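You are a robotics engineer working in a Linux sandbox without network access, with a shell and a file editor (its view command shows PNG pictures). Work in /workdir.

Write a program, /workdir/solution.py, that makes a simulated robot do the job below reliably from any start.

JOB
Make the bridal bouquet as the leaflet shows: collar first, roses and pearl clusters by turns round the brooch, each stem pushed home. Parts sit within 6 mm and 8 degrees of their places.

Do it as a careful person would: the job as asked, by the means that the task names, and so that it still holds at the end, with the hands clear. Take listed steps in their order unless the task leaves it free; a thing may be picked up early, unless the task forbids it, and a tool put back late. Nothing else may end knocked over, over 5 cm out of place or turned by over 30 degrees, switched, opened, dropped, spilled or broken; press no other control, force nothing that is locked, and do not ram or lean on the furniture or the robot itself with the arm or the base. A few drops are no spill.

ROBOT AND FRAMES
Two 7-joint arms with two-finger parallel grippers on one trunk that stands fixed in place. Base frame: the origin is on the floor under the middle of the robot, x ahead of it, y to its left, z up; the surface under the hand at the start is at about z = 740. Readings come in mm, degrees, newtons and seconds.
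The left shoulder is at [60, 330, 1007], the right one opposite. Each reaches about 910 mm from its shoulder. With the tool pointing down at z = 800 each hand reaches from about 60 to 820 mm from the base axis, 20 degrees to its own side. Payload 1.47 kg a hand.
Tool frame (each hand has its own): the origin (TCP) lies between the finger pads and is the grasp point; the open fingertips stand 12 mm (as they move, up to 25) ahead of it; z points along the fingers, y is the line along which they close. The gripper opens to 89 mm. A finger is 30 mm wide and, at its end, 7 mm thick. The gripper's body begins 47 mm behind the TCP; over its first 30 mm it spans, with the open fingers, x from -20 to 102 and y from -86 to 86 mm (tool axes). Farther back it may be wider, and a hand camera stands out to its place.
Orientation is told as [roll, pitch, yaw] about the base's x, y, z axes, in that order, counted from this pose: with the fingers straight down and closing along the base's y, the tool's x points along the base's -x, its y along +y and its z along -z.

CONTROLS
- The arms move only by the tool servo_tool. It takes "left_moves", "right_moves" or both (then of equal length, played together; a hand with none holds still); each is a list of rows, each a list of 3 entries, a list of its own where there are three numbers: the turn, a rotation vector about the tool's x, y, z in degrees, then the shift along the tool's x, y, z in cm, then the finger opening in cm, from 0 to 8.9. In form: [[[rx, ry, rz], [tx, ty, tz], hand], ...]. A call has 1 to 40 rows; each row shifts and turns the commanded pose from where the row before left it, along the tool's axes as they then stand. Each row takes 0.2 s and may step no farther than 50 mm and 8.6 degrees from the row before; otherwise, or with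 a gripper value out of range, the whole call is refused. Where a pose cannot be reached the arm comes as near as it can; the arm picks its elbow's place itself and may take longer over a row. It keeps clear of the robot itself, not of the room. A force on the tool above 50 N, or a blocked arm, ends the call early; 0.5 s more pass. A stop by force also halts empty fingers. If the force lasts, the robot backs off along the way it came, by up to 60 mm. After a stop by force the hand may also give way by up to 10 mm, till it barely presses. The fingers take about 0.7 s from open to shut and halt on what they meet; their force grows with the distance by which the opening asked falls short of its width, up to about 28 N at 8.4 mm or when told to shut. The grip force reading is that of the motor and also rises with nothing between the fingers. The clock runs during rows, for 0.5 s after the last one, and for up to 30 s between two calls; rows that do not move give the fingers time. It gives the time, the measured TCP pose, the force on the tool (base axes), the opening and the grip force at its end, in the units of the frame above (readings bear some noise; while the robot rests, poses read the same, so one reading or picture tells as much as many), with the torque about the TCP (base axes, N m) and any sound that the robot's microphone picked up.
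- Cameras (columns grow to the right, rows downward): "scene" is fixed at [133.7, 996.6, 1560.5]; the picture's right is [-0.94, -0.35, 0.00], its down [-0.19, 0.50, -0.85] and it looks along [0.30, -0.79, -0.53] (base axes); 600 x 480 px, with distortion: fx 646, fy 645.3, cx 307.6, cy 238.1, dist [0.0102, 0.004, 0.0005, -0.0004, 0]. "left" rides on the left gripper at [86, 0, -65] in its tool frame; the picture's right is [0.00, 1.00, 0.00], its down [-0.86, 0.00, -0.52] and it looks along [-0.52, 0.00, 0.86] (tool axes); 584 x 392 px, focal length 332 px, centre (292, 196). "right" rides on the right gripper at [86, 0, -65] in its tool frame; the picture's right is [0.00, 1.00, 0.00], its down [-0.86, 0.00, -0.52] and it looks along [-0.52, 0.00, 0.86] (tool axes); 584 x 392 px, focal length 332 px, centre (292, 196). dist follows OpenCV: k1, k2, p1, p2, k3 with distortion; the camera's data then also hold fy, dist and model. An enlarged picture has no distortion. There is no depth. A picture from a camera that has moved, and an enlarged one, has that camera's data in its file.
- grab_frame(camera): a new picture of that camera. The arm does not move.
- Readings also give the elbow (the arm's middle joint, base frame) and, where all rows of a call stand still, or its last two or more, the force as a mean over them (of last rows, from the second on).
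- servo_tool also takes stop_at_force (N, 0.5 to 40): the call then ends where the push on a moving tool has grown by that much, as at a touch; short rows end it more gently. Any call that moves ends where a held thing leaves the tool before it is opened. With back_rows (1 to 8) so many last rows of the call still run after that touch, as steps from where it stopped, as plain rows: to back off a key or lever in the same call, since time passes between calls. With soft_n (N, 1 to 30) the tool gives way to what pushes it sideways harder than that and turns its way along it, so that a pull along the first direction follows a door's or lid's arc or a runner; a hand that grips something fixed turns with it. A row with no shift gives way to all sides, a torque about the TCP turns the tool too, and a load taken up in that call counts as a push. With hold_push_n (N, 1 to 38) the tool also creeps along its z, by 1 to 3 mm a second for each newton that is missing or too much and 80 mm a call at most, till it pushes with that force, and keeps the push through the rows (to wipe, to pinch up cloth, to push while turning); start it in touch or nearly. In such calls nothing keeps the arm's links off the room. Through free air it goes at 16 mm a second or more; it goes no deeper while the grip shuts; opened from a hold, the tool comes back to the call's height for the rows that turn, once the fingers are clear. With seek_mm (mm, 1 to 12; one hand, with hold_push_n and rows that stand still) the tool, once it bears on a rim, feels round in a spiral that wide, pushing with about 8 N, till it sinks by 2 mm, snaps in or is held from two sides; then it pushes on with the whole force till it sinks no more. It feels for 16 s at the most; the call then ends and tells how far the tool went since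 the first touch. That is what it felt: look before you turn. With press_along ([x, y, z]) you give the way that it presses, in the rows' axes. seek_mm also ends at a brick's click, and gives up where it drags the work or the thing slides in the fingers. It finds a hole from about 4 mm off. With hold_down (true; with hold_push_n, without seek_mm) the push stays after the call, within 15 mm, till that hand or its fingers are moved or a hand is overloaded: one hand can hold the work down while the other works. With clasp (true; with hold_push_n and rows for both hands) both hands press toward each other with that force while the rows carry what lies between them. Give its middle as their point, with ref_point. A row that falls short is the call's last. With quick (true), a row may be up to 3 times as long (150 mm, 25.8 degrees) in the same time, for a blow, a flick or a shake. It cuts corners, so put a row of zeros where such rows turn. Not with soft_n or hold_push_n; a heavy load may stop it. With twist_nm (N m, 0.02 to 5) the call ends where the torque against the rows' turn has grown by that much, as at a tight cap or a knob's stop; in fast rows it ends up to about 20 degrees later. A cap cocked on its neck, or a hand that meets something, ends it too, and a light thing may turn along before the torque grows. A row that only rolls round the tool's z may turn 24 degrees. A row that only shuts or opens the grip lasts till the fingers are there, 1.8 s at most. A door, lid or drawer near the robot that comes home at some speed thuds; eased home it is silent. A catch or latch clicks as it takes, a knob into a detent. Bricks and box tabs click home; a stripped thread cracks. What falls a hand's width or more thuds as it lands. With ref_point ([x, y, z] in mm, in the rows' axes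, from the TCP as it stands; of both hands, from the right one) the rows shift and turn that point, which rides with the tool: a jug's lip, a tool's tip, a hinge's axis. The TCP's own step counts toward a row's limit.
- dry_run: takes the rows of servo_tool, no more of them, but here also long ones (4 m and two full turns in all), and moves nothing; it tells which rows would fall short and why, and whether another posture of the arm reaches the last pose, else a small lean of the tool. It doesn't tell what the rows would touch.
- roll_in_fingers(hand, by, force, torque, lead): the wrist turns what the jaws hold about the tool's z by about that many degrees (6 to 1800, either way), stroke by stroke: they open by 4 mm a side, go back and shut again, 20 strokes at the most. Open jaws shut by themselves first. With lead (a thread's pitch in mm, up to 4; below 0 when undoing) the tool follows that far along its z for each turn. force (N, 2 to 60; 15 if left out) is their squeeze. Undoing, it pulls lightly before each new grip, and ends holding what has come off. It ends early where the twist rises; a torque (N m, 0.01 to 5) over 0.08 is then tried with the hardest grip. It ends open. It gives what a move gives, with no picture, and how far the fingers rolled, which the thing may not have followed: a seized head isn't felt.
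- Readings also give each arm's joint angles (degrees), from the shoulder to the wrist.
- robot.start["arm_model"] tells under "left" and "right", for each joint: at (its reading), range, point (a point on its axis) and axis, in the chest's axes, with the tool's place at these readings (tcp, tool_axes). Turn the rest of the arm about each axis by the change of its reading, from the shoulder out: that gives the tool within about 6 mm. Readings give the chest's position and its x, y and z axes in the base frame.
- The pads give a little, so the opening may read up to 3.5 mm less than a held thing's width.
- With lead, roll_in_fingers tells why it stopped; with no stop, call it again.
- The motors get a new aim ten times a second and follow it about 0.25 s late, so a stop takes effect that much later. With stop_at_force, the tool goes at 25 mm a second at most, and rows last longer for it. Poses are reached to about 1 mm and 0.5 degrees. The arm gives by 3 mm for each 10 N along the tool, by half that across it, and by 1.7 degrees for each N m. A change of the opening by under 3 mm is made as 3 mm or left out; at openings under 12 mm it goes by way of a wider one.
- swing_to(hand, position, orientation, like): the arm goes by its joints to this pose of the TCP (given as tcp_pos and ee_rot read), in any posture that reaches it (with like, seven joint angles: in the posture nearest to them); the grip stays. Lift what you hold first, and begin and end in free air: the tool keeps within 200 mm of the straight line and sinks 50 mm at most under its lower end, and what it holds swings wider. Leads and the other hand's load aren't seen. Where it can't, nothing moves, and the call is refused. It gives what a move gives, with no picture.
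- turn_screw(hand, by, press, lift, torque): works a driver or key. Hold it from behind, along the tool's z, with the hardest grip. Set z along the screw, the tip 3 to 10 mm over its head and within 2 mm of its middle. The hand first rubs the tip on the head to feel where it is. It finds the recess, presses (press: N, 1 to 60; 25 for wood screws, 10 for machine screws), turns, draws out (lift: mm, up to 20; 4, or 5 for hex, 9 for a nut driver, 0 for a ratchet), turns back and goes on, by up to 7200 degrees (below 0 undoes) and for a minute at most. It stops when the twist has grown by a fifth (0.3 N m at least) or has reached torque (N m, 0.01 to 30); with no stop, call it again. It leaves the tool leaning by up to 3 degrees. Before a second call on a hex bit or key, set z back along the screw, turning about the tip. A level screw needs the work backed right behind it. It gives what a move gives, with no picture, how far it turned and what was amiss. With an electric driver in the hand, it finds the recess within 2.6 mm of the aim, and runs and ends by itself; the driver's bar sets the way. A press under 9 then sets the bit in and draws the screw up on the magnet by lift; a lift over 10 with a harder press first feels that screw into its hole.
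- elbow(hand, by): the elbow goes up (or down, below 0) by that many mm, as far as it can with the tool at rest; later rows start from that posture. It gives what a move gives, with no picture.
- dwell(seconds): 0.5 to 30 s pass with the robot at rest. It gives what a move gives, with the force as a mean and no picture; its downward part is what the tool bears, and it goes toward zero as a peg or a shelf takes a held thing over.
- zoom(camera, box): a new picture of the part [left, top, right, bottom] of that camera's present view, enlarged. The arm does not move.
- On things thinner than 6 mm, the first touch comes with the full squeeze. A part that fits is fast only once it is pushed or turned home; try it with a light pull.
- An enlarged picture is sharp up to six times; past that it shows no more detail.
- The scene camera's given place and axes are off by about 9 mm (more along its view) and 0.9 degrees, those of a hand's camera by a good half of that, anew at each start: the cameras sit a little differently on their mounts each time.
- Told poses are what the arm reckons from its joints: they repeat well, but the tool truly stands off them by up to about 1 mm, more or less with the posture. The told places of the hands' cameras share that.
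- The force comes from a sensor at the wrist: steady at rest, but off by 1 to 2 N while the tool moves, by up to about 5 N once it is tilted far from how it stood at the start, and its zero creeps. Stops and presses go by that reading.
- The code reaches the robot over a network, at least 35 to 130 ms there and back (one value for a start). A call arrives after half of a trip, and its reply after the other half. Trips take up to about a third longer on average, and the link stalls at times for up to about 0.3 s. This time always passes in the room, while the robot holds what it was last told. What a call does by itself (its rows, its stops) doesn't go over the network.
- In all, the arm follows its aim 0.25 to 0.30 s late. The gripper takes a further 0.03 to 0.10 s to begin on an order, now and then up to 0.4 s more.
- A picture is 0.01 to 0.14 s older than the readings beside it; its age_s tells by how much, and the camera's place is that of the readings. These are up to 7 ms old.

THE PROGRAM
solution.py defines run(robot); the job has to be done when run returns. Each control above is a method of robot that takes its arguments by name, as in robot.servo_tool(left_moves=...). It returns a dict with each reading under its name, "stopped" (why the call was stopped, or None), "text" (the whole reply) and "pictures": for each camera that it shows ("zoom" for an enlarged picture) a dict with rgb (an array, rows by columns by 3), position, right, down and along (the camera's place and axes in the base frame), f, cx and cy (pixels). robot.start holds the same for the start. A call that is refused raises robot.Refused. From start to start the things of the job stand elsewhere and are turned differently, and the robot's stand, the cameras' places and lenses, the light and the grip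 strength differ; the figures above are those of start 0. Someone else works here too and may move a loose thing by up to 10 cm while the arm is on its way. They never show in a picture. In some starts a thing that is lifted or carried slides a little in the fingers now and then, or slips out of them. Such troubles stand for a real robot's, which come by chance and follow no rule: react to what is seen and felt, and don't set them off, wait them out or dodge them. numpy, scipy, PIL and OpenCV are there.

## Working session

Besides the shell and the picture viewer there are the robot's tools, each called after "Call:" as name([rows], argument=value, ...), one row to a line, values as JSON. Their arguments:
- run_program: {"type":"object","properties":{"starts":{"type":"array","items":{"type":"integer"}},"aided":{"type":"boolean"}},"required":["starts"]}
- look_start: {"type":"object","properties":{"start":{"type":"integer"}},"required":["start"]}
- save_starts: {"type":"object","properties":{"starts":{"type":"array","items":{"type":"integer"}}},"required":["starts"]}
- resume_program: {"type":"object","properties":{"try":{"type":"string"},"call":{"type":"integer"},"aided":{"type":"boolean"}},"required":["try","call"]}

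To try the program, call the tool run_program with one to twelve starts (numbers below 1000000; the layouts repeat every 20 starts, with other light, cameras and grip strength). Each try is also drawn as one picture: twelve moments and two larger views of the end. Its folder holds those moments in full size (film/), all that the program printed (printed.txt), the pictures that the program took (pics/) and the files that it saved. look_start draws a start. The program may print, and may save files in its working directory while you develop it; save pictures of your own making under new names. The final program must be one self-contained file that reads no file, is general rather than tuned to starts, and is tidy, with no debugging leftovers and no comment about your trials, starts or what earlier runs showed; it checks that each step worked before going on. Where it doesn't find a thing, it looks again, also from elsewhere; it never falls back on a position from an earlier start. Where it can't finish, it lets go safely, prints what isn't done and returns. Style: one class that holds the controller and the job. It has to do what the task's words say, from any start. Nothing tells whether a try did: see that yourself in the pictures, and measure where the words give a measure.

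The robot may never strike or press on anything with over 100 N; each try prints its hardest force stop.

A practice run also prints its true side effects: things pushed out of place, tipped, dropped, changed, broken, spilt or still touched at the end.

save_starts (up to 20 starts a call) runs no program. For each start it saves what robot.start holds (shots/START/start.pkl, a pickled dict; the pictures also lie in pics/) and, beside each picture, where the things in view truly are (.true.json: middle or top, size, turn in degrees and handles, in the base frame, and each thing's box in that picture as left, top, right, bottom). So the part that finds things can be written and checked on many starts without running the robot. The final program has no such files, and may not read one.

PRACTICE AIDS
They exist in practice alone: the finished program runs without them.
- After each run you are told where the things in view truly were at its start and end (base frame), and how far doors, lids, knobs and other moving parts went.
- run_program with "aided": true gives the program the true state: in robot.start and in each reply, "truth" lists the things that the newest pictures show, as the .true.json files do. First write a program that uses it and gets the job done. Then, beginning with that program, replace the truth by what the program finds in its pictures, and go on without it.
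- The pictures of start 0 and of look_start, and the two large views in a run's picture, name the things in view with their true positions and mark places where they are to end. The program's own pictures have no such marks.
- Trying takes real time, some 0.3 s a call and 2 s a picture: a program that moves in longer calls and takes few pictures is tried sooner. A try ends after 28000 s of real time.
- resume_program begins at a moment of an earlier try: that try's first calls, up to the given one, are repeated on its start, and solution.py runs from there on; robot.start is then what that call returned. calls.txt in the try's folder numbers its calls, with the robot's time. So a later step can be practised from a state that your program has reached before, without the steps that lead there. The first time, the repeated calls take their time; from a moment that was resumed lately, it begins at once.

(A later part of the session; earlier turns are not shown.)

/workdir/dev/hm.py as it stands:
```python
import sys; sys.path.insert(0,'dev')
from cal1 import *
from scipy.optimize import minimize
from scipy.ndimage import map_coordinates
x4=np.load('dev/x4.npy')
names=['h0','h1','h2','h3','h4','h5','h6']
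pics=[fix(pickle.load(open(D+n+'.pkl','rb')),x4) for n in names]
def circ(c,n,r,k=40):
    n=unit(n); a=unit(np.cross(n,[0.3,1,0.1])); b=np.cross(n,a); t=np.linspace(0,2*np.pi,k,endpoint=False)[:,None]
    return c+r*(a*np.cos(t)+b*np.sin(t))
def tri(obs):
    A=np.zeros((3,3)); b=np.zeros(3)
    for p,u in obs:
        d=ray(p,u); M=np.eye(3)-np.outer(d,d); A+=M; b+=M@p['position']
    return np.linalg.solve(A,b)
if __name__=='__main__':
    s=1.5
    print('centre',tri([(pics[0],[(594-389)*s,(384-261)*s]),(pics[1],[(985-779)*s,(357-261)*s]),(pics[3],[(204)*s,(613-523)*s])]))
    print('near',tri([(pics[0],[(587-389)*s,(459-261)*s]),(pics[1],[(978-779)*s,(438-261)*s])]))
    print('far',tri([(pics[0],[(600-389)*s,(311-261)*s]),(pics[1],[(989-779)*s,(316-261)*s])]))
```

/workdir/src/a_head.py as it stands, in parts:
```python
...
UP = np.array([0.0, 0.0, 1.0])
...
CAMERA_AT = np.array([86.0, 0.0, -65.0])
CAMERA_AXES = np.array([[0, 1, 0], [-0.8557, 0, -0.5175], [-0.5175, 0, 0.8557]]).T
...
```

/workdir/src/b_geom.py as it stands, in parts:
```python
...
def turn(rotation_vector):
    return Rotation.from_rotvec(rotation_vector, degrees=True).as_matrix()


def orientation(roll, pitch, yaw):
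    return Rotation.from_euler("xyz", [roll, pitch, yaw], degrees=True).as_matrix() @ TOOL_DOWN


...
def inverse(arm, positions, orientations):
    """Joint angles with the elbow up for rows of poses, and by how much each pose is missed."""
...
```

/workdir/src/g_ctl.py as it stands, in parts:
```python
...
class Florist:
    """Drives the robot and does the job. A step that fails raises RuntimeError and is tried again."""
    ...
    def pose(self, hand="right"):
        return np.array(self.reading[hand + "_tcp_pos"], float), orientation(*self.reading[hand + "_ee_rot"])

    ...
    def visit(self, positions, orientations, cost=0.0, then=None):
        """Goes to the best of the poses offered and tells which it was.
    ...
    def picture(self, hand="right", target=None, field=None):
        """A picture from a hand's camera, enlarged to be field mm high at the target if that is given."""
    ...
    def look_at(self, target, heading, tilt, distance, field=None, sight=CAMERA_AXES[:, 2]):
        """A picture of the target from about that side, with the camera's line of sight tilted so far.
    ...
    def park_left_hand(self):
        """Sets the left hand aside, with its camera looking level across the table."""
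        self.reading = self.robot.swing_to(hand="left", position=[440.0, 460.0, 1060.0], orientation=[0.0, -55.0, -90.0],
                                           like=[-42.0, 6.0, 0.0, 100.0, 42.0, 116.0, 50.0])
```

```bash
cd /workdir; cat src/c_vision.py src/g_ctl.py dev/collect.py
```

```text
# ---------------------------------------------------------------- pictures

def corrected(view, fix):
    """The view with its camera shifted and turned by fix, along the camera's own axes."""
    return Record(**{**vars(view), "position": view.position + view.axes @ fix[:3], "axes": view.axes @ turn(fix[3:])})


def project(view, points):
    local = (points - view.position) @ view.axes
    return view.centre + view.focal * local[..., :2] / np.maximum(local[..., 2:], 1.0)


def rays(view, pixels):
    flat = (np.asarray(pixels, float) - view.centre) / view.focal
    return unit(np.concatenate([flat, np.ones_like(flat[..., :1])], -1) @ view.axes.T)


def on_plane(view, pixels, point, normal=UP):
    ray = rays(view, pixels)
    return view.position + ray * ((point - view.position) @ normal / (ray @ normal))[..., None]


def pixels_per_mm(view, point):
    return view.focal / max((point - view.position) @ view.axes[:, 2], 30.0)


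def sample(image, pixels):
    return map_coordinates(image, [pixels[..., 1], pixels[..., 0]], order=1)


def blur(image, sigma):
    return cv2.GaussianBlur(image, (0, 0), max(sigma, 0.5))


def disc(diameter):
    size = 2 * int(diameter / 2) + 1
    return cv2.getStructuringElement(cv2.MORPH_ELLIPSE, (size, size))


def tints(view, sigma=0.8):
    """Red, green and blue on a log scale: their differences do not depend on the light's strength."""
    return np.log(blur(view.rgb.astype(np.float32), sigma) + 16).transpose(2, 0, 1)


# ---------------------------------------------------------------- the robot at work

class Florist:
    """Drives the robot and does the job. A step that fails raises RuntimeError and is tried again."""

    def __init__(self, robot):
        self.robot = robot
        self.reading = robot.start
        self.arms = {hand: read_arm(robot.start, hand) for hand in ("left", "right")}
        self.aim = self.pose()
        self.opening = WIDE_OPEN
        self.camera_fix = {"left": np.zeros(6), "right": np.zeros(6)}
        self.calibrated = set()
        self.table = TABLE_Z
        self.holder = None
        self.collar = None
        self.stand = None
        self.loose = []
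        self.placed = {}
        self.load = np.empty((0, 4))

    # ------------------------------------------------------------ moving

    def pose(self, hand="right"):
        return np.array(self.reading[hand + "_tcp_pos"], float), orientation(*self.reading[hand + "_ee_rot"])

    def width(self):
        return self.reading["right_gripper_width"]

    def rows_through(self, poses, step, swing):
        position, axes = self.aim
        rows = []
        for target, target_axes in poses:
            shift = target - position
            rotation = Rotation.from_matrix(axes.T @ target_axes).as_rotvec(degrees=True)
            count = int(max(1, np.ceil(norm(shift) / step), np.ceil(norm(rotation) / swing)))
            for _ in range(count):
                rows.append([(rotation / count).tolist(), (axes.T @ shift / count / 10).tolist(), self.opening / 10])
                axes = axes @ turn(rotation / count)
            position = target
        return rows

    def move(self, poses, step=40.0, rest=0, **guard):
        """Goes through the poses in straight lines. Returns False if a guard ended the move."""
        rows = self.rows_through(poses + poses[-1:] * rest, step, 8.0)
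        for first in range(0, len(rows), 40):
            self.reading = self.robot.servo_tool(right_moves=rows[first:first + 40], **guard)
            stopped = self.reading["stopped"]
            if stopped or "out of reach" in self.reading["text"]:
                self.aim = self.pose()
                if guard and stopped and "force" in stopped:
                    return False
                raise RuntimeError(stopped or "a pose was out of reach")
        self.aim = poses[-1]
        return True

    def shift(self, offset, step=20.0, **guard):
        return self.move([(self.aim[0] + offset, self.aim[1])], step, **guard)

    def settle_at(self, position, axes):
        """Goes to a nearby pose and takes out what the readings show to be left over."""
        self.move([(position, axes)], 10.0, rest=1)
        for _ in range(2):
            reached, reached_axes = self.pose()
            if norm(position - reached) < 0.5:
                break
            self.move([(self.aim[0] + position - reached, axes @ reached_axes.T @ self.aim[1])], 10.0, rest=1)

    def set_fingers(self, opening):
        self.opening = opening
        self.move([self.aim])

    def in_reach(self, poses):
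        thinned = poses[::-int(np.ceil(len(poses) / 38))][::-1]
        return "fall short" not in self.robot.dry_run(right_moves=self.rows_through(thinned, 1e4, 1e4))["text"]

    # ------------------------------------------------------------ keeping clear

    def room_distance(self, points, ignore=None):
        """How far each point is from the nearest thing that the robot knows of."""
        height = points[..., 2] - self.table
        distances, back = [height], []
        for stem in self.loose + list(self.placed.values()):
            back.append(stem.head[0] + 20)
            if stem is not ignore:
                distances.append(norm(points - stem.head) - KINDS[stem.kind].radius - 1)
                distances.append(segment_distance(points, stem.tip, stem.head) - 3)
        if self.stand:
            distances.append(box_distance(points, self.stand.centre, self.stand.axes, self.stand.half_size))
            back.append(self.stand.centre[0] + np.abs(self.stand.axes[0]) @ self.stand.half_size)
        if self.collar is not None and self.collar is not ignore:
            distances.append(cylinder_distance(points, self.collar[:3] - 2 * UP, collar_axis(self.collar), COLLAR_RADIUS, 11))
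        if self.holder:
            for radius, low, high in ((HOLDER_FOOT_RADIUS, -HOLDER_HEIGHT, -72), (18, -72, 0), (32, -4, SOCKET_MOUTH)):
                distances.append(cylinder_distance(points, self.holder.centre + (low + high) / 2 * UP, UP, radius, (high - low) / 2))
            # The leaflet leans back somewhere behind the work; all of that space is left alone.
            slope = 0.9 * (max(back + [self.holder.centre[0] + HOLDER_FOOT_RADIUS]) + 15 + 0.5 * height - points[..., 0])
            distances.append(np.max([slope, height - 270, self.holder.centre[1] - 150 - points[..., 1]], 0))
        return np.min(distances, 0)

    def robot_distance(self, points):
        """How far each point is from the left arm and from the right arm's own base."""
        tcp, _, joints, _ = forward(self.arms["left"], np.array([self.reading["left_joint angles"]]))
        chain = [joints[0, 0] - 270 * UP, *joints[0, [0, 2, 3, 4, 6]], tcp[0]]
        shoulder = self.arms["right"].points[0]
        links = list(zip(chain, chain[1:])) + [(shoulder - 270 * UP, shoulder)]
        return np.min([segment_distance(points, a, b) for a, b in links], 0) - 95

    def clearance(self, positions, orientations, opening=None, ignore=None, loaded=True):
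        """For rows of poses: the least gap between the hand, with what it holds, and anything else."""
        if opening is None:
            opening = max(self.width(), self.opening)
        balls = np.vstack([hand_balls(opening), self.load]) if loaded else hand_balls(opening)
        points = positions[:, None] + balls[:, :3] @ orientations.transpose(0, 2, 1)
        large = balls[:, 3] > 20
        return np.minimum((self.room_distance(points, ignore) - balls[:, 3]).min(1),
                          (self.robot_distance(points[:, large]) - balls[large, 3]).min(1))

    def route_to(self, position, axes):
        """A way to the pose over the top of things, turning as the joints would; None if there is none."""
        start, start_axes = self.aim
        ends, ends_axes = np.array([start, position]), np.array([start_axes, axes])
        joints, _ = inverse(self.arms["right"], ends, ends_axes)
        joints[0, 6] += 360 * np.round((self.reading["right_joint angles"][6] - joints[0, 6]) / 360)
        count = int(max(np.abs(joints[1] - joints[0]).max() / 6.5, norm(position - start) / 35)) + 1
        shares = np.arange(count + 1)[:, None] / count
        turning = forward(self.arms["right"], joints[0] + shares * (joints[1] - joints[0]))[1]
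        turning[0], turning[-1] = start_axes, axes
        wanted = min(20.0, self.clearance(ends, ends_axes).min() - 3)
        for level in ends[:, 2].min() + np.array([0, 30, 60, 100, 150, 200, 260]):
            raised = np.column_stack([ends[:, :2], np.maximum(ends[:, 2], level)])
            across = raised[0] + shares * (raised[1] - raised[0])
            uprights = np.linspace(ends, raised, 6).reshape(-1, 3)
            if (self.clearance(across, turning).min() > max(wanted, 12.0)
                    and self.clearance(uprights, np.tile(ends_axes, (6, 1, 1))).min() > wanted):
                way = list(zip(across, turning))
                way = way[:1] + way if level > start[2] else way[1:]
                return way + [way[-1], (position, axes)] if level > position[2] else way
        return None

    def visit(self, positions, orientations, cost=0.0, then=None):
        """Goes to the best of the poses offered and tells which it was.

        then(index) gives poses that have to be in reach from there as well.
        """
        joints, miss = inverse(self.arms["right"], positions, orientations)
        now = np.array(self.reading["right_joint angles"])
        gap = self.clearance(positions, orientations)
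        cost = (cost + posture_cost(joints, miss) + np.abs(joints - now)[:, 4:].sum(1) / 400
                + np.where(gap > 3, np.maximum(25 - gap, 0) / 50, np.inf))
        for index in np.argsort(cost)[:12]:
            way = np.isfinite(cost[index]) and self.route_to(positions[index], orientations[index])
            if way and self.in_reach(way + (then(index) if then else [])):
                self.move(way, rest=1)
                return index
        raise RuntimeError("no way leads to the pose that is needed")

    # ------------------------------------------------------------ looking

    def picture(self, hand="right", target=None, field=None):
        """A picture from a hand's camera, enlarged to be field mm high at the target if that is given."""
        if target is None:
            reply = self.robot.grab_frame(camera=hand)
        else:
            position, axes = self.pose(hand)
            whole = corrected(Record(position=position + axes @ CAMERA_AT, axes=axes @ CAMERA_AXES,
                                     focal=CAMERA_FOCAL, centre=CAMERA_SIZE / 2), self.camera_fix[hand])
            half = CAMERA_SIZE / 2 * np.clip(field * pixels_per_mm(whole, target) / CAMERA_SIZE[1], 1 / 6, 0.98)
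            middle = np.clip(project(whole, target), half, CAMERA_SIZE - half)
            reply = self.robot.zoom(camera=hand, box=np.round([*(middle - half), *(middle + half)]).astype(int).tolist())
        if "right_tcp_pos" in reply:
            self.reading = reply
        shot = reply["pictures"][hand if target is None else "zoom"]
        view = Record(rgb=shot["rgb"], position=np.array(shot["position"], float), focal=shot["f"],
                      axes=np.column_stack([shot["right"], shot["down"], shot["along"]]),
                      centre=np.array([shot["cx"], shot["cy"]]) - 0.5)
        return corrected(view, self.camera_fix[hand])

    def look_at(self, target, heading, tilt, distance, field=None, sight=CAMERA_AXES[:, 2]):
        """A picture of the target from about that side, with the camera's line of sight tilted so far.

        sight is the direction in the tool frame in which the target is to appear.
        """
        positions, orientations, cost = [], [], []
        for aside, steeper, farther in ((0, 0, 0), (-20, 0, 0), (20, 0, 0), (0, 10, 0), (0, 0, 60), (-45, 10, 30),
                                        (45, 10, 30), (0, 25, 80)):
            line = -direction(heading + aside + 180, tilt - steeper)
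            options = orientations_aiming(sight, line)
            options = options[options[:, 2, 2] < -0.5]
            positions.append(target - (distance + farther) * line - options @ CAMERA_AT)
            orientations.append(options)
            cost.append(abs(aside) / 40 + steeper / 15 + farther / 100 + 1 + options[:, 2, 2])
        self.visit(np.vstack(positions), np.vstack(orientations), np.concatenate(cost))
        return self.picture("right", target if field else None, field)

    def park_left_hand(self):
        """Sets the left hand aside, with its camera looking level across the table."""
        self.reading = self.robot.swing_to(hand="left", position=[440.0, 460.0, 1060.0], orientation=[0.0, -55.0, -90.0],
                                           like=[-42.0, 6.0, 0.0, 100.0, 42.0, 116.0, 50.0])

import pickle
from PIL import Image
def collar_axis(c): return turn([c[3],c[4],0])@UP
def run(robot):
    f=Florist(robot); T={t['name']:t for t in robot.start['truth']}
    out={}
    def keep(name,v):
        v.tool=f.pose(); out[name]=v; print(name,f.reading['time_s'],np.round(f.pose()[0]),np.round(f.reading['right_ee_rot']),np.round(f.reading['right_joint angles']), np.round(f.pose()[1].T@(v.position-f.pose()[0]),1))
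    f.park_left_hand(); print(f.reading['left_joint angles'])
    keep('ovc',f.look_at(np.array([460,-390,760.]),0,20,380))
    keep('ovh',f.look_at(np.array([470,-130,780.]),0,20,360))
    for t in f.reading.get('truth',[]): T[t['name']]=t
    C=np.array(T['pearl collar']['centre']); H=np.array(T['bouquet holder']['centre']); S=np.array(T['stem stand']['centre'])
    f.holder=Record(centre=H+[0,0,24]); f.collar=np.r_[C,0,0,0]
    for k,(yaw,lean) in enumerate([(-50,(0,-5)),(-130,(0,45)),(-210,(0,0)),(-270,(0,35))]):
        O=[];cost=[];P=[]
        for dy in (-30,-15,0,15,30):
          for dp in (-15,0,15):
           for dr in (-15,0,15):
            for dist in (220,280):
              R=orientation(lean[0]+dr,lean[1]+dp,yaw+dy); O.append(R); P.append(C-dist*R@CAMERA_AXES[:,2]-R@CAMERA_AT); cost.append(abs(dy)/60+abs(dp)/30+abs(dr)/40+(dist-220)/200)
        f.visit(np.array(P),np.array(O),np.array(cost)); keep(f'cal{k}',f.picture('right',C,150))
    keep('htop',f.look_at(H+[0,0,50],0,0,180,90))
    for k,hd in enumerate((90,45,0,-40)):
        keep(f'st{k}',f.look_at(S+[0,-25,30],hd,42,390,300))
    pickle.dump({k:vars(v) for k,v in out.items()},open('views.pkl','wb'))
```

View /workdir/start0/pics/000_scene.png

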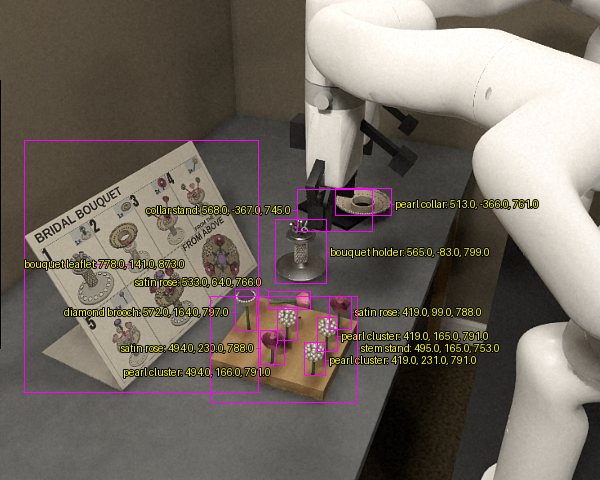

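```bash
cd /workdir; cat dev/cal2.py; echo ------; cat dev/hm2.py; echo -----; cat dev/mont.py; ls runs/007_start0 runs/007_start0/pics; cat runs/007_start0/printed.txt; cat runs/007_start1/printed.txt
```

```text
import sys; sys.path.insert(0,'dev')
from cal1 import *
pics=[pickle.load(open(D+n+'.pkl','rb')) for n in ['cal0','cal1','cal2','cal3','cal4','cal5','cal6','cside']]
U=[]
for p in pics:
    u=beads(p); P=hit(p,u,757); r=np.linalg.norm(P[:,:2]-[438,-403],axis=1); U.append(u[(r>40)&(r<60)])
print([len(u) for u in U])
def ring(x):
    a=np.radians(x[3]+np.arange(28)*360/28); return x[:3]+x[4]*np.c_[np.cos(a),np.sin(a),0*a]@Rot.from_rotvec([x[5],x[6],0],degrees=True).as_matrix().T
def res(x,idx,i): return ((proj(fix(pics[i],x[:6]),ring(x[6:])[idx[i]])-U[i])*230/pics[i]['f'])
x=np.r_[np.zeros(6),438,-403,757,0,50,0,0]
for it in range(3):
    idx=[]
    for p,u in zip(pics,U):
        P=hit(fix(p,x),u,x[8]); P=P-(P.mean(0)-x[6:9])*(len(u)==28); idx.append(np.linalg.norm(P[:,None]-ring(x[6:])[None],axis=2).argmin(1))
    r=least_squares(lambda x:np.r_[np.concatenate([res(x,idx,i).ravel() for i in range(8)]),x[:3]/5*.5,x[3:6]/.5*.5],x,loss='soft_l1',f_scale=.5); x=r.x
    print(np.round(x,2),np.std(r.fun))
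for i in range(8): print(np.round(res(x,idx,i).mean(0),2),np.round(res(x,idx,i).std(0),2))
np.save('dev/x4.npy',x[:6])
------
import sys; sys.path.insert(0,'dev')
from hm import *
def model(g,dx=np.zeros(3)):
    cx,cy,yaw,zc,rm,zm,th,ro,rf,rb,fd,z1,r1,z2,r2,rm2,zm2,th2=g
    c=np.array([cx,cy,0])+dx; out=[]
    S=[(c+[0,0,zc],np.array([0,0,1.]))]
    for k in range(6):
        a=np.radians(yaw+60*k); e=np.array([np.cos(a),np.sin(a),0]); r,z,t=(rm,zm,th) if k%2 else (rm2,zm2,th2)
        S.append((c+r*e+[0,0,z],e*np.sin(np.radians(t))+[0,0,np.cos(np.radians(t))]))
    for m,n in S: out+=[circ(m,n,ro),circ(m,n,rf),circ(m-fd*n,n,rb)]
    out+=[circ(c+[0,0,z1],[0,0,1],r1,40),circ(c+[0,0,z2],[0,0,1],r2,40)]
    return np.array(out)
G=[]
for p in pics:
    im=np.log(p['rgb'].astype(np.float32).mean(2)+20); G.append(im)
def score(g,i,sig,dx=np.zeros(3),cache={}):
    if (i,sig) not in cache:
        b=cv2.GaussianBlur(G[i],(0,0),sig); cache[i,sig]=(cv2.Sobel(b,-1,1,0),cv2.Sobel(b,-1,0,1))
    gx,gy=cache[i,sig]; u=proj(pics[i],model(g,dx)); t=np.roll(u,1,1)-np.roll(u,-1,1); t/=np.linalg.norm(t,axis=2,keepdims=True)
    co=[u[...,1]-.5,u[...,0]-.5]
    v=np.abs(map_coordinates(gx,co,order=1)*t[...,1]-map_coordinates(gy,co,order=1)*t[...,0])
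    return np.sqrt(v+.02).mean()
g=np.array([417.4,-116.7,-66,858,20.6,850.5,38,6.5,5,3,4,829,32,834,25,20.6,850.5,38])
dxs=np.zeros((len(pics),3))
for sig in (2,1.5,1,1):
    r=minimize(lambda g:-sum(score(g,i,sig,dxs[i]) for i in range(len(pics))),g,method='Powell',options=dict(xtol=1e-2,ftol=1e-5,direc=np.eye(len(g))*.3)); g=r.x
    for i,p in enumerate(pics):
        B=np.array([p['right'],p['down']]); r=minimize(lambda d:-score(g,i,sig,d@B),[0,0],method='Nelder-Mead',options=dict(initial_simplex=[[0,0],[.4,0],[0,.4]])); dxs[i]=r.x@B
    print(np.round(g,2).tolist())
print(np.round(dxs,2))
for i in (0,1,3,5):
    im=pics[i]['rgb'].copy()
    for q in proj(pics[i],model(g,dxs[i])).reshape(-1,2): cv2.circle(im,(int(q[0]),int(q[1])),0,(255,0,0),-1)
    Image.fromarray(im).save(f'pics/o{i}.png')
-----
import sys
from PIL import Image
out=sys.argv[1]; cols=int(sys.argv[2]); ims=[Image.open(f).convert('RGB') for f in sys.argv[3:]]
w=max(i.width for i in ims); h=max(i.height for i in ims)
W=Image.new('RGB',(w*cols,h*((len(ims)+cols-1)//cols)))
for k,i in enumerate(ims): W.paste(i,((k%cols)*w,(k//cols)*h))
W.save(out)
runs/007_start0:
calls.txt
film
film.png
pics
printed.txt
solution.py
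views.pkl

runs/007_start0/pics:
000_left.json
000_left.png
000_right.json
000_right.png
000_scene.json
000_scene.png
005_right.json
005_right.png
008_right.json
008_right.png
012_zoom.json
012_zoom.png
016_zoom.json
016_zoom.png
020_zoom.json
020_zoom.png
023_zoom.json
023_zoom.png
027_zoom.json
027_zoom.png
030_zoom.json
030_zoom.png
033_zoom.json
033_zoom.png
037_zoom.json
037_zoom.png
040_zoom.json
040_zoom.png
[-33.4, 8.6, -10.4, 101.5, 40.4, 109.9, 45.9]
ovc 7.8 [ 364. -431. 1023.] [ 23.  29. -78.] [  -5.  -36.  -31.  142.   20.   72. -133.] [ 86.7  -0.6 -64.7]
ovh 10.6 [ 408. -158. 1035.] [ 14.  16. -39.] [  19.  -21.   -4.  129.   22.   70. -131.] [ 86.8  -0.3 -64.9]
cal0 13.2 [ 488. -337.  881.] [  0.  -5. -50.] [   7.   -3.   -6.  136.   -6.   44. -125.] [ 86.9  -0.2 -64.9]
cal1 18.6 [ 469. -418.  868.] [  -0.   45. -130.] [  -8.   -1.  -22.  144.   64.   50. -129.] [ 86.6  -0.6 -65. ]
cal2 24.3 [ 537. -380.  884.] [ -0.  -0. 150.] [ 11.   8. -18. 122.   3.  50.  22.] [ 85.8  -0.  -65.3]
cal3 28.7 [ 513. -319.  878.] [-0. 35. 90.] [ 34.  11. -18. 123. -35.  62. 126.] [ 86.5   0.4 -65.2]
htop 31.2 [545. -48. 929.] [  0.  31. 120.] [ 45.  24.  -4.  95. -31.  71. 114.] [ 86.3   0.5 -65.5]
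st0 33.6 [ 495.  -24. 1025.] [  0. -11.  90.] [ 34.   6.  -3. 102.  11.  67. 118.] [ 86.3   0.5 -65.2]
st1 35.6 [ 413.   -5. 1023.] [-13.  -9.  82.] [ 40. -11.   5. 124.  -5.  52. 146.] [ 86.3   0.7 -65.4]
st2 44.3 [ 329.  130. 1024.] [ 10. -10. -13.] [  54.    1.    8.  110.   -8.   57. -102.] [ 86.8  -0.4 -65. ]
st3 46.9 [ 363.  240. 1025.] [  8. -10. -50.] [ 67.  34.  -0.  61. -12.  82. -63.] [ 86.5  -0.5 -65.4]
[-36.5, 8.5, -7.0, 101.4, 40.0, 109.7, 46.0]
ovc 9.6 [ 364. -430. 1023.] [ 23.  29. -78.] [  32.  -63.  -55.  142.  -14.   70. -101.] [ 86.1   0.  -65.4]
ovh 12.4 [ 407. -158. 1034.] [ 15.  16. -39.] [  73.  -35.  -48.  131.   -6.   66. -108.] [ 86.2  -0.8 -65.5]
cal0 15.4 [ 499. -442.  878.] [  0.  -5. -50.] [  83.  -13.  -95.  132.  -22.   45. -127.] [ 86.1  -0.7 -64.6]
cal1 20.4 [ 480. -523.  864.] [  -0.   45. -130.] [  66.  -36. -104.  132.   16.   40. -104.] [ 86.2   0.2 -65.2]
cal2 26.0 [ 548. -485.  881.] [ -0.   0. 150.] [ 125.  -17. -140.  115.  -14.   53.   22.] [ 86.3   0.7 -65.3]
cal3 30.4 [ 524. -423.  875.] [-0. 35. 90.] [ 145.  -13. -141.  124.  -51.   61.  126.] [ 86.7   0.2 -64.7]
htop 33.2 [ 494. -125.  929.] [  0.  31. 120.] [ 158.  -16. -114.  116.  -48.   73.  125.] [ 86.9   0.3 -64.7]
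st0 36.0 [ 455. -125. 1024.] [ 10. -10.  77.] [ 130.   12. -115.  112.   24.   78.  110.] [ 86.6   0.2 -65.1]
st1 37.8 [ 372. -108. 1025.] [ -3. -11.  68.] [ 148.   46. -132.  133.   42.   76.  112.] [ 86.7  -0.2 -65.1]
st2 47.5 [ 280.   40. 1025.] [ -0. -11.   0.] [ 165.   38. -117.  122.   27.   71. -143.] [ 86.2  -0.5 -64.8]
st3 49.7 [ 320.  147. 1025.] [ -2. -11. -37.] [ 120.   44.  -83.   84.   32.   89. -103.] [ 85.9  -0.6 -64.7]
```

```bash
cd /workdir; python3 - <<'E'
import pickle, numpy as np, cv2
for s in (0,1):
    V=pickle.load(open(f'runs/007_start{s}/views.pkl','rb'))
    ims=[v['rgb'] for v in V.values()]
    while len(ims)%3: ims.append(np.zeros_like(ims[0]))
    M=np.vstack([np.hstack(ims[i:i+3]) for i in range(0,len(ims),3)])
    cv2.imwrite(f'pics/m007_{s}.png',M[:,:,::-1])
E
```

```text
(no output)
```

View /workdir/pics/m007_0.png

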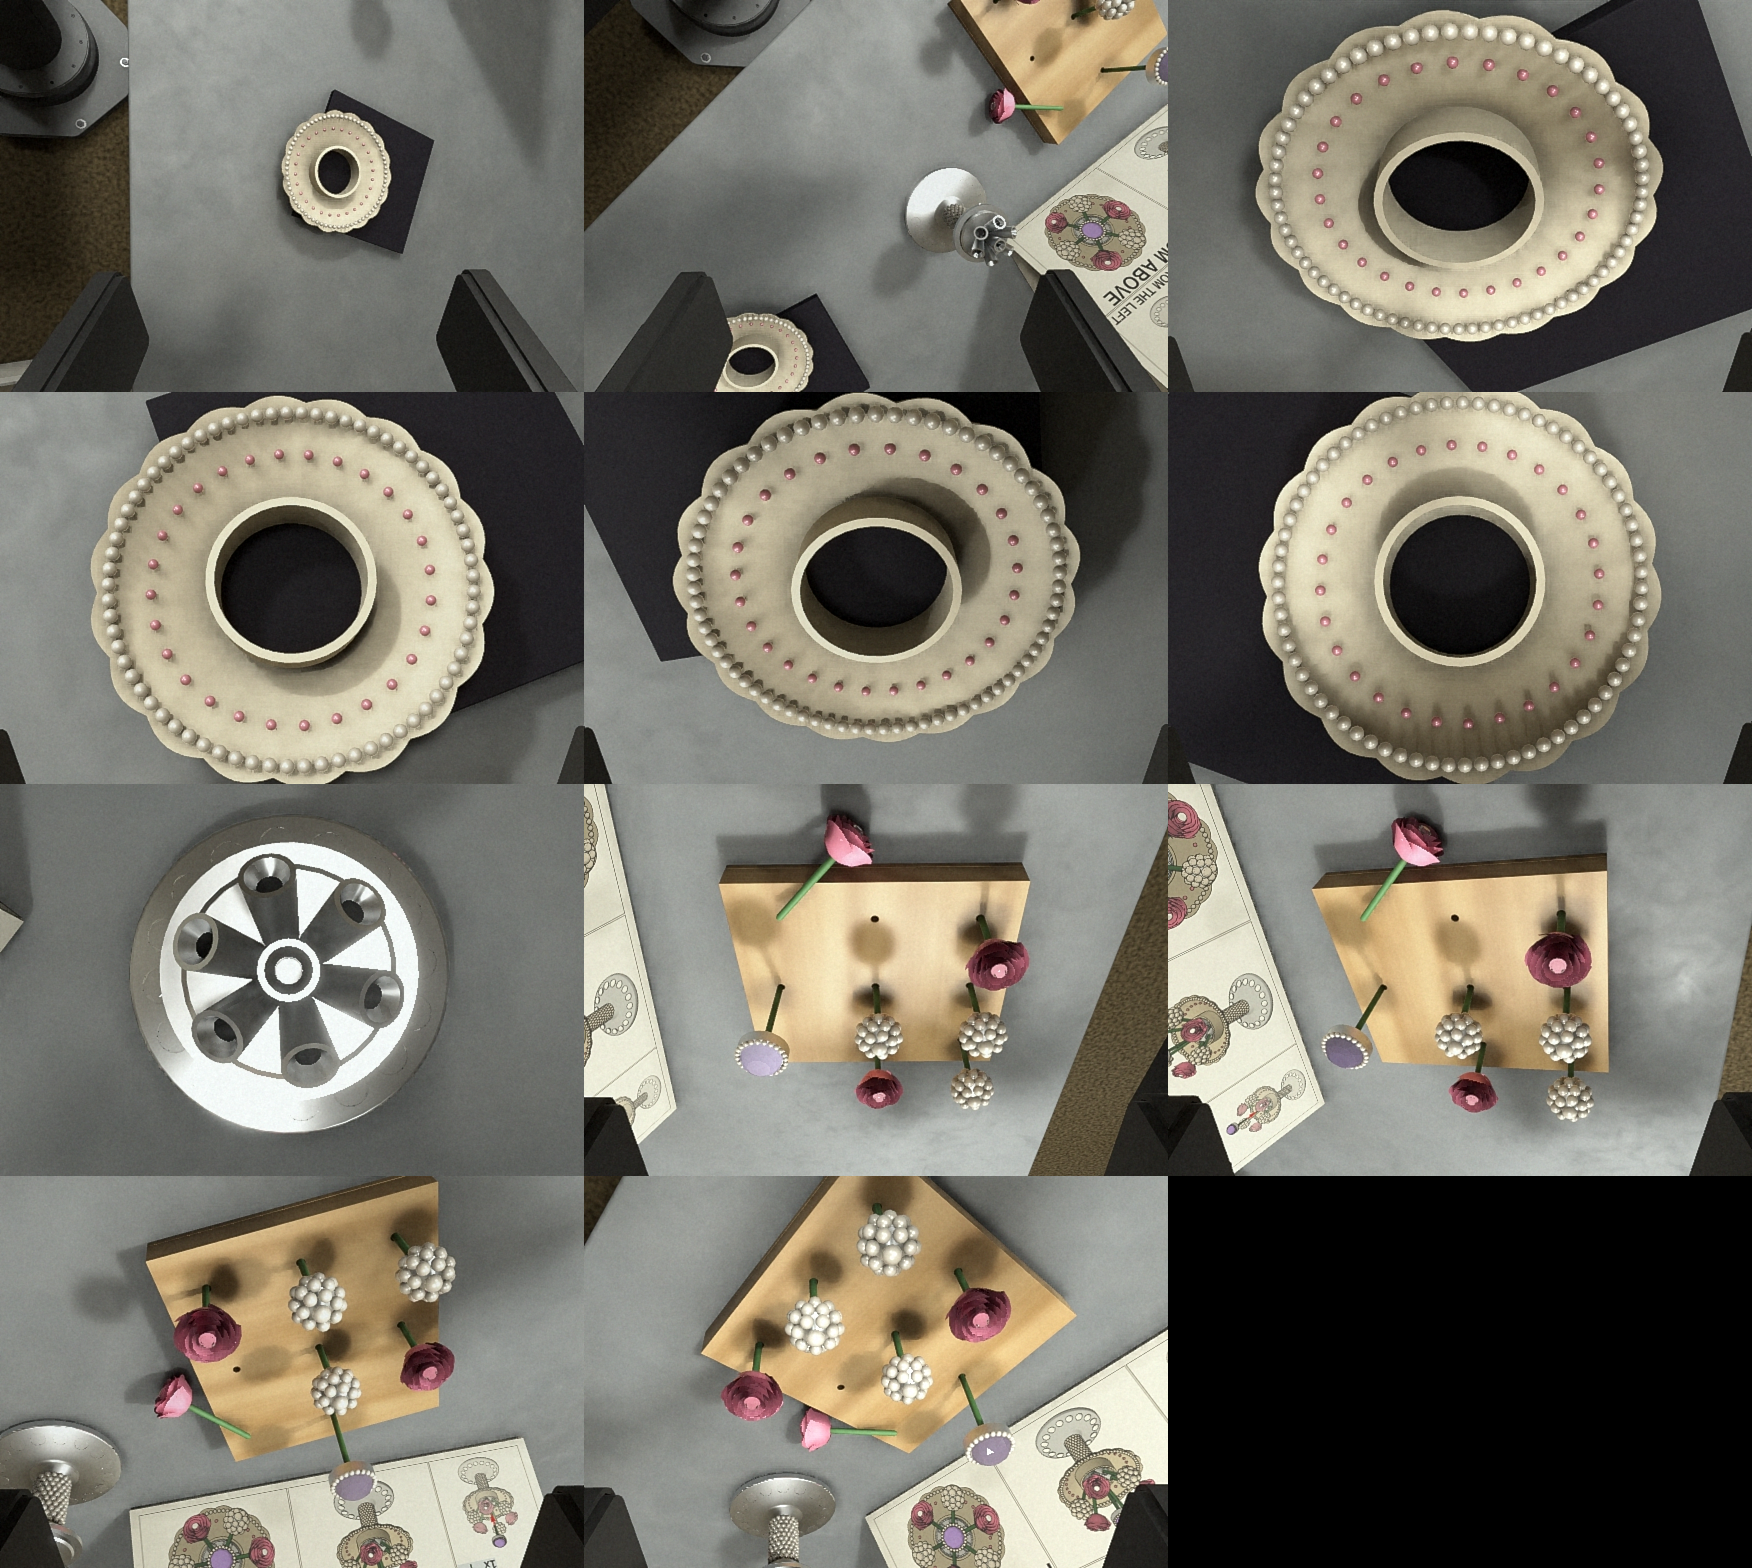

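```bash
cd /workdir; python3 - <<'E'
import pickle, numpy as np
for s in range(20):
    S=pickle.load(open(f'shots/{s}/start.pkl','rb'))
    print(s,S['right_joint angles'],S['right_tcp_pos'],S['left_tcp_pos'],S['chest position'])
print(S['arm_model']['right']['range']); print(np.round(S['arm_model']['right']['point']))
E
cat runs/007_start1/calls.txt | cut -c1-220 | head -12
```

```text
0 [26.5, -2.9, 5.0, 111.2, 0.2, 71.6, -148.7] [454.7, -87.1, 1020.9] [388.5, 252.0, 1115.5] [0.0, 0.1, 1007.0]
1 [76.0, -38.5, -43.6, 123.9, -25.5, 86.5, -139.1] [398.6, -235.2, 1061.3] [445.8, 125.3, 1006.3] [0.0, 0.1, 1006.9]
2 [82.5, -27.6, -47.2, 114.1, -19.9, 85.9, -139.7] [423.9, -185.2, 1083.5] [374.7, 112.9, 1082.6] [-0.1, -0.1, 1007.2]
3 [74.5, -48.4, -38.6, 121.2, -28.4, 99.0, -138.3] [366.4, -282.4, 1106.7] [460.1, 49.8, 1020.1] [0.1, 0.2, 1006.8]
4 [61.4, -27.3, -22.8, 116.7, -10.3, 88.9, -138.9] [359.4, -154.1, 1111.9] [370.2, 128.0, 1095.9] [0.2, 0.1, 1007.0]
5 [87.8, -47.5, -49.3, 113.0, -34.7, 100.4, -137.3] [417.7, -285.3, 1107.0] [372.1, 122.8, 1092.7] [-0.0, 0.1, 1007.0]
6 [48.2, -16.5, -10.2, 113.8, -2.9, 82.4, -141.3] [379.4, -97.2, 1087.9] [421.2, 192.3, 1055.8] [-0.2, 0.0, 1007.0]
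7 [79.6, -34.0, -47.1, 124.0, -24.5, 81.4, -138.2] [412.8, -209.8, 1041.8] [432.8, 163.8, 1026.7] [0.0, -0.0, 1006.9]
8 [59.5, -26.0, -21.8, 120.9, -9.4, 83.6, -139.2] [363.9, -145.0, 1082.4] [440.0, 143.1, 1052.0] [-0.1, -0.0, 1007.0]
9 [49.4, -7.5, -7.5, 103.0, -0.9, 84.4, -137.8] [389.9, -40.2, 1101.5] [394.2, 242.8, 1094.1] [0.0, 0.1, 1007.0]
10 [47.5, -9.0, -18.0, 110.9, -2.8, 77.7, -149.8] [445.1, -126.2, 1059.9] [417.3, 199.6, 1060.9] [-0.1, 0.0, 1007.1]
11 [56.7, -21.6, -18.8, 119.5, -6.8, 80.9, -139.9] [371.9, -121.5, 1074.0] [355.1, 164.9, 1107.2] [0.0, -0.0, 1006.8]
12 [34.8, -6.6, -5.2, 110.9, -0.5, 75.5, -150.3] [449.3, -111.4, 1047.3] [403.2, 226.9, 1046.7] [-0.1, -0.0, 1006.9]
13 [83.9, -26.8, -49.8, 118.9, -20.6, 79.9, -138.9] [428.0, -176.2, 1048.4] [426.0, 180.8, 1081.7] [0.1, 0.0, 1007.0]
14 [94.1, -47.1, -59.7, 120.9, -39.2, 88.2, -133.8] [445.4, -253.1, 1027.9] [373.5, 118.8, 1071.0] [0.0, 0.0, 1007.2]
15 [42.9, -13.1, -4.3, 110.3, -1.0, 82.8, -141.1] [383.9, -77.5, 1091.4] [471.2, 219.9, 1030.4] [0.0, 0.1, 1007.1]
16 [79.6, -34.0, -47.2, 124.1, -24.5, 81.4, -138.3] [412.3, -209.7, 1041.4] [375.6, 111.2, 1113.3] [0.1, 0.0, 1007.0]
17 [39.3, -11.5, -0.3, 111.0, -0.1, 80.6, -141.0] [386.0, -66.2, 1077.8] [408.3, 218.6, 1034.8] [0.0, 0.0, 1006.8]
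18 [59.3, -20.0, -20.1, 113.0, -6.8, 85.9, -139.2] [374.5, -116.0, 1105.1] [378.6, 266.1, 1080.1] [0.3, -0.1, 1006.9]
19 [58.4, -23.6, -20.4, 118.5, -8.1, 83.8, -139.5] [368.1, -133.6, 1087.7] [406.2, 221.7, 1066.3] [-0.1, 0.1, 1007.0]
[[-175.0, 175.0], [-116.0, 118.0], [-175.0, 175.0], [-3.0, 181.0], [-175.0, 175.0], [-95.0, 178.0], [-175.0, 175.0]]
[[  60. -330.    0.]
 [  60. -330.    0.]
 [  -2. -430.  268.]
 [  38. -401.  288.]
 [ 310. -183.  327.]
 [ 310. -183.  327.]
 [ 368. -134.  230.]]
1 4.6 s swing_to
2 4.7 s dry_run
3 9.6 s servo_tool
4 9.6 s grab_frame
5 9.8 s dry_run
6 12.4 s servo_tool
7 12.5 s grab_frame
8 12.6 s dry_run
9 15.4 s servo_tool
10 15.5 s zoom
11 15.6 s dry_run
12 20.4 s servo_tool
```

```bash
cd /workdir; python3 - <<'E'
import re
p='src/g_ctl.py'; s=open(p).read()
s=s.replace('''        joints, miss = inverse(self.arms["right"], positions, orientations)
        now = np.array''','''        self.raise_elbow()
        joints, miss = inverse(self.arms["right"], positions, orientations)
        now = np.array''')
s=s.replace('''    def in_reach(self, poses):''','''    def raise_elbow(self):
        """The arm lets its elbow drift aside on long moves, while the plans are made with it up."""
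        if abs(self.reading["right_joint angles"][2]) > 15:
            before=self.reading
            self.reading = self.robot.elbow(hand="right", by=200.0)
            print('elbow',before['right_joint angles'],self.reading['right_joint angles'],self.reading['time_s']-before['time_s'],np.round(np.array(self.reading['right_tcp_pos'])-before['right_tcp_pos'],1))

    def in_reach(self, poses):''')
open(p,'w').write(s)
E
cat > dev/collect.py <<'E'

import pickle
def collar_axis(c): return turn([c[3],c[4],0])@UP
def run(robot):
    f=Florist(robot); T={t['name']:t for t in robot.start['truth']}
    out={}
    def keep(name,v):
        v.tool=f.pose(); v.truth=f.reading.get('truth'); out[name]=v; print(name,f.reading['time_s'],np.round(f.pose()[0]),np.round(f.reading['right_ee_rot']),np.round(f.reading['right_joint angles']))
        for t in f.reading.get('truth',[]): T[t['name']]=t
    f.park_left_hand()
    keep('ovc',f.look_at(np.array([460,-390,760.]),-60,10,380))
    C=np.array(T['pearl collar']['centre'])
    f.collar=np.r_[C,0,0,0]
    for k,(yaw,lean) in enumerate([(-50,(0,-5)),(-130,(0,45)),(-210,(0,0)),(-270,(0,35))]):
        O=[];cost=[];P=[]
        for dy in (-30,-15,0,15,30):
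          for dp in (-15,0,15):
           for dr in (-15,0,15):
            for dist in (220,280):
              R=orientation(lean[0]+dr,lean[1]+dp,yaw+dy); O.append(R); P.append(C-dist*R@CAMERA_AXES[:,2]-R@CAMERA_AT); cost.append(abs(dy)/60+abs(dp)/30+abs(dr)/40+(dist-220)/200)
        f.visit(np.array(P),np.array(O),np.array(cost)); keep(f'cal{k}',f.picture('right',C,170))
    keep('ovh',f.look_at(np.array([480,-150,780.]),70,15,380))
    H=np.array(T['bouquet holder']['centre'])
    f.holder=Record(centre=H+[0,0,24])
    keep('htop',f.look_at(H+[0,0,50],0,0,180,110))
    keep('ovs',f.look_at(np.array([480,80,760.]),70,25,420))
    S=np.array(T['stem stand']['centre'])
    for k,hd in enumerate((100,55,10)):
        keep(f'st{k}',f.look_at(S+[0,0,30],hd,42,380,330))
    pickle.dump({k:vars(v) for k,v in out.items()},open('views.pkl','wb'))
E
cat src/a_head.py src/b_geom.py src/c_vision.py src/g_ctl.py dev/collect.py > solution.py
```

```text
(no output)
```

Call:
run_program(starts=[1,14], aided=true)

```text
start 1: the program ran to its end; ended at 55 s after 44 calls; force stops 0; side effects: none; picture: runs/008_start1/film.png
truly, at the start (base frame, mm): bouquet holder middle [514.0, -160.0, 799.0], turned -37.0 degrees; pearl collar middle [524.0, -471.0, 758.0], turned 26.0 degrees; satin rose middle [444.0, 129.0, 788.0], turned -90.0 degrees; pearl cluster middle [369.0, 65.0, 791.0], turned -90.0 degrees; satin rose middle [444.0, -1.0, 788.0], turned -90.0 degrees; pearl cluster middle [444.0, 66.0, 791.0], turned -90.0 degrees; satin rose middle [370.0, -1.0, 788.0], turned -90.0 degrees; pearl cluster middle [369.0, 130.0, 791.0], turned -90.0 degrees; diamond brooch middle [522.0, 64.0, 797.0], turned -90.0 degrees; stem stand middle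 [445.0, 65.0, 753.0], turned -90.0 degrees; collar stand middle [512.0, -373.0, 745.0], turned -65.0 degrees; bouquet leaflet middle [799.0, 56.0, 873.0], turned -103.0 degrees
truly, at the end (base frame, mm): bouquet holder middle [514.0, -160.0, 799.0], turned -37.0 degrees; satin rose middle [444.0, 129.0, 788.0], turned -90.0 degrees; pearl cluster middle [369.0, 65.0, 791.0], turned -90.0 degrees; satin rose middle [444.0, -1.0, 788.0], turned -90.0 degrees; pearl cluster middle [444.0, 66.0, 791.0], turned -90.0 degrees; satin rose middle [370.0, -1.0, 788.0], turned -90.0 degrees; pearl cluster middle [369.0, 130.0, 791.0], turned -90.0 degrees; diamond brooch middle [522.0, 64.0, 797.0], turned -90.0 degrees; stem stand middle [445.0, 65.0, 753.0], turned -90.0 degrees
elbow [76.0, -38.4, -43.6, 123.9, -25.5, 86.5, -139.1] [18.5, -24.7, -2.3, 125.3, -1.0, 79.6, -163.5] 1.8000000000000007 [-0.2 -0.2 -0.2]
ovc 9.3 [ 455. -382. 1042.] [ -0.  21. -60.] [   3.   -4.  -19.  108.   13.   91. -138.]
elbow [3.2, -3.6, -18.9, 107.7, 13.4, 91.2, -137.6] [3.2, -3.6, -18.9, 107.8, 13.3, 91.2, -137.6] 1.0 [-0.1  0.3  0. ]
cal0 12.8 [ 499. -442.  878.] [  0.  -5. -50.] [   3.    1.  -17.  132.   -4.   43. -141.]
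elbow [3.4, 1.3, -16.7, 132.2, -3.6, 42.7, -140.6] [3.4, 1.3, -16.7, 132.3, -3.6, 42.6, -140.6] 1.0 [0.1 0.1 0.4]
cal1 18.8 [ 481. -524.  865.] [  -0.   45. -130.] [ -18.   12.  -26.  128.   60.   63. -133.]
elbow [-18.2, 12.4, -25.5, 127.8, 59.6, 62.9, -132.9] [-18.2, 12.4, -25.5, 127.8, 59.6, 62.8, -132.9] 1.0 [0.1 0.2 0.2]
cal2 25.3 [ 548. -485.  881.] [ -0.   0. 150.] [ 14.  16. -34. 115.  12.  52.   4.]
elbow [13.9, 16.1, -33.8, 114.6, 11.5, 52.5, 4.1] [13.9, 16.1, -33.8, 114.6, 11.5, 52.5, 4.1] 1.0 [0.  0.  0.1]
cal3 30.6 [ 524. -424.  875.] [ 0. 35. 90.] [ 54.  16. -55. 126. -30.  49. 112.]
elbow [54.3, 15.9, -54.6, 126.5, -29.9, 48.8, 111.6] [35.1, 11.7, -34.2, 125.8, -37.2, 51.9, 116.7] 1.2999999999999972 [ 0.2  0.3 -0.5]
ovh 34.6 [ 444. -181. 1059.] [ -9.  18. 101.] [ 53. -16. -18. 120. -26.  77. 120.]
elbow [53.0, -16.5, -18.1, 120.0, -26.0, 76.8, 119.8] [52.9, -16.4, -18.0, 120.0, -26.0, 76.8, 119.8] 1.0 [ 0.  -0.1 -0.1]
htop 37.6 [ 504. -121.  929.] [ -0.  31. 105.] [ 52.  15. -16. 108. -26.  72. 123.]
elbow [52.5, 15.0, -16.1, 107.7, -26.2, 71.9, 122.8] [52.5, 14.9, -16.2, 107.8, -26.2, 71.9, 122.8] 1.0 [-0.2 -0.3  0. ]
ovs 40.7 [ 423.  -12. 1064.] [-14.  10.  98.] [ 58.  -4.  -9. 108. -18.  72. 134.]
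st0 42.7 [ 478.  -90. 1017.] [  5. -10.  94.] [ 46.   1. -21. 108.  13.  73. 106.]
elbow [45.8, 1.4, -21.4, 107.5, 12.7, 72.6, 106.3] [45.7, 1.4, -21.4, 107.5, 12.6, 72.7, 106.3] 1.0 [-0.2 -0.4  0.7]
st1 45.6 [ 406.  -88. 1017.] [  2. -11.  72.] [ 50. -17. -18. 127.   4.  62. 139.]
elbow [50.1, -16.8, -17.6, 127.3, 4.3, 61.9, 139.1] [50.1, -16.7, -17.6, 127.2, 4.3, 62.0, 139.0] 1.0 [0.2 0.1 0. ]
st2 55.4 [ 290.   29. 1016.] [  9. -10.  -2.] [ 103.  -25.  -38.  131.  -25.   59. -102.]

start 14: the program ran to its end; ended at 56 s after 40 calls; force stops 0; side effects: none; picture: runs/008_start14/film.png
truly, at the start (base frame, mm): bouquet holder middle [531.0, -232.0, 799.0], turned 28.0 degrees; pearl collar middle [407.0, -495.0, 761.0], turned -176.0 degrees; satin rose middle [444.0, 80.0, 788.0], turned -90.0 degrees; pearl cluster middle [369.0, 16.0, 791.0], turned -90.0 degrees; satin rose middle [477.0, -88.0, 765.0], turned 63.0 degrees; pearl cluster middle [444.0, 15.0, 791.0], turned -90.0 degrees; satin rose middle [369.0, -51.0, 788.0], turned -90.0 degrees; pearl cluster middle [369.0, 81.0, 791.0], turned -90.0 degrees; diamond brooch middle [522.0, 14.0, 797.0], turned -90.0 degrees; collar stand middle [445.0, -438.0, 745.0], turned -119.0 degrees; stem stand middle [445.0, 15.0, 753.0], turned -90.0 degrees
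truly, at the end (base frame, mm): bouquet holder middle [531.0, -232.0, 799.0], turned 28.0 degrees; pearl collar middle [407.0, -495.0, 761.0], turned -176.0 degrees; satin rose middle [444.0, 80.0, 788.0], turned -90.0 degrees; pearl cluster middle [369.0, 16.0, 791.0], turned -90.0 degrees; satin rose middle [477.0, -88.0, 765.0], turned 63.0 degrees; pearl cluster middle [444.0, 15.0, 791.0], turned -90.0 degrees; satin rose middle [369.0, -51.0, 788.0], turned -90.0 degrees; pearl cluster middle [369.0, 81.0, 791.0], turned -90.0 degrees; diamond brooch middle [522.0, 14.0, 797.0], turned -90.0 degrees; stem stand middle [445.0, 15.0, 753.0], turned -90.0 degrees
elbow [94.1, -47.1, -59.7, 120.8, -39.2, 88.2, -133.8] [35.8, -17.9, -21.4, 123.9, -6.7, 73.1, -162.8] 1.7999999999999998 [-0.4  0.1 -0.6]
ovc 9.2 [ 456. -383. 1043.] [ -0.  21. -60.] [  21.   -4.  -36.  107.   12.   91. -137.]
elbow [21.4, -3.8, -36.5, 107.3, 12.4, 91.4, -136.8] [21.4, -3.9, -36.5, 107.3, 12.4, 91.4, -136.8] 1.1000000000000014 [-0.1  0.5  0.1]
cal0 12.5 [ 406. -446.  877.] [-15.  -5. -50.] [  20.   -9.  -30.  141.  -24.   56. -124.]
elbow [19.5, -9.3, -29.8, 141.1, -23.5, 55.6, -124.2] [19.5, -9.3, -29.8, 141.0, -23.5, 55.6, -124.2] 1.0999999999999996 [0.4 0.2 0.5]
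cal1 19.2 [ 363. -547.  868.] [   0.   45. -130.] [  -5.    3.  -54.  139.   49.   68. -140.]
elbow [-4.6, 2.9, -53.9, 138.7, 49.3, 67.6, -140.1] [-4.6, 2.8, -53.9, 138.8, 49.3, 67.5, -140.0] 1.1000000000000014 [-0.1  0.1 -0.2]
cal2 25.7 [ 431. -508.  884.] [  0.  -0. 150.] [  9.  -5. -34. 136.  -4.  48.   7.]
elbow [9.0, -5.4, -34.4, 136.5, -4.0, 48.1, 7.2] [9.0, -5.3, -34.4, 136.5, -4.0, 48.1, 7.1] 1.3000000000000007 [ 0.  -0.1  0.1]
cal3 31.8 [ 407. -447.  877.] [ 0. 35. 90.] [ 14. -11. -15. 149. -50.  54. 124.]
ovh 34.9 [ 456. -179. 1060.] [-5. 17. 87.] [ 27.  -8.   3. 111. -17.  82. 125.]
htop 37.1 [ 531. -192.  928.] [-0. 31. 90.] [ 27.  17.   2. 104. -28.  77. 130.]
ovs 39.8 [ 424.  -11. 1064.] [-14.  10.  98.] [ 36.  -4.  12. 107. -16.  72. 133.]
st0 42.0 [ 478. -140. 1017.] [  5. -10.  94.] [ 22.  -2.  -3. 112.  12.  73. 101.]
st1 44.9 [ 347. -110. 1017.] [ -8. -10.  66.] [ 27. -34.  10. 142.   4.  58. 150.]
st2 55.3 [ 291.  -22. 1017.] [  9. -10.  -2.] [  97.  -35.  -35.  138.  -28.   62. -103.]
```

```bash
cd /workdir; python3 - <<'E'
p='src/g_ctl.py'; s=open(p).read()
a=s.index('        if abs(self.reading["right_joint angles"][2]) > 15:'); b=s.index('    def in_reach')
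s=s[:a]+'''        if abs(np.prod(np.sin(np.radians(self.reading["right_joint angles"][1:3])))) > 0.18:
            self.reading = self.robot.elbow(hand="right", by=200.0)

'''+s[b:]
open(p,'w').write(s)
E
cat src/a_head.py src/b_geom.py src/c_vision.py src/g_ctl.py dev/collect.py > solution.py
```

```text
(no output)
```

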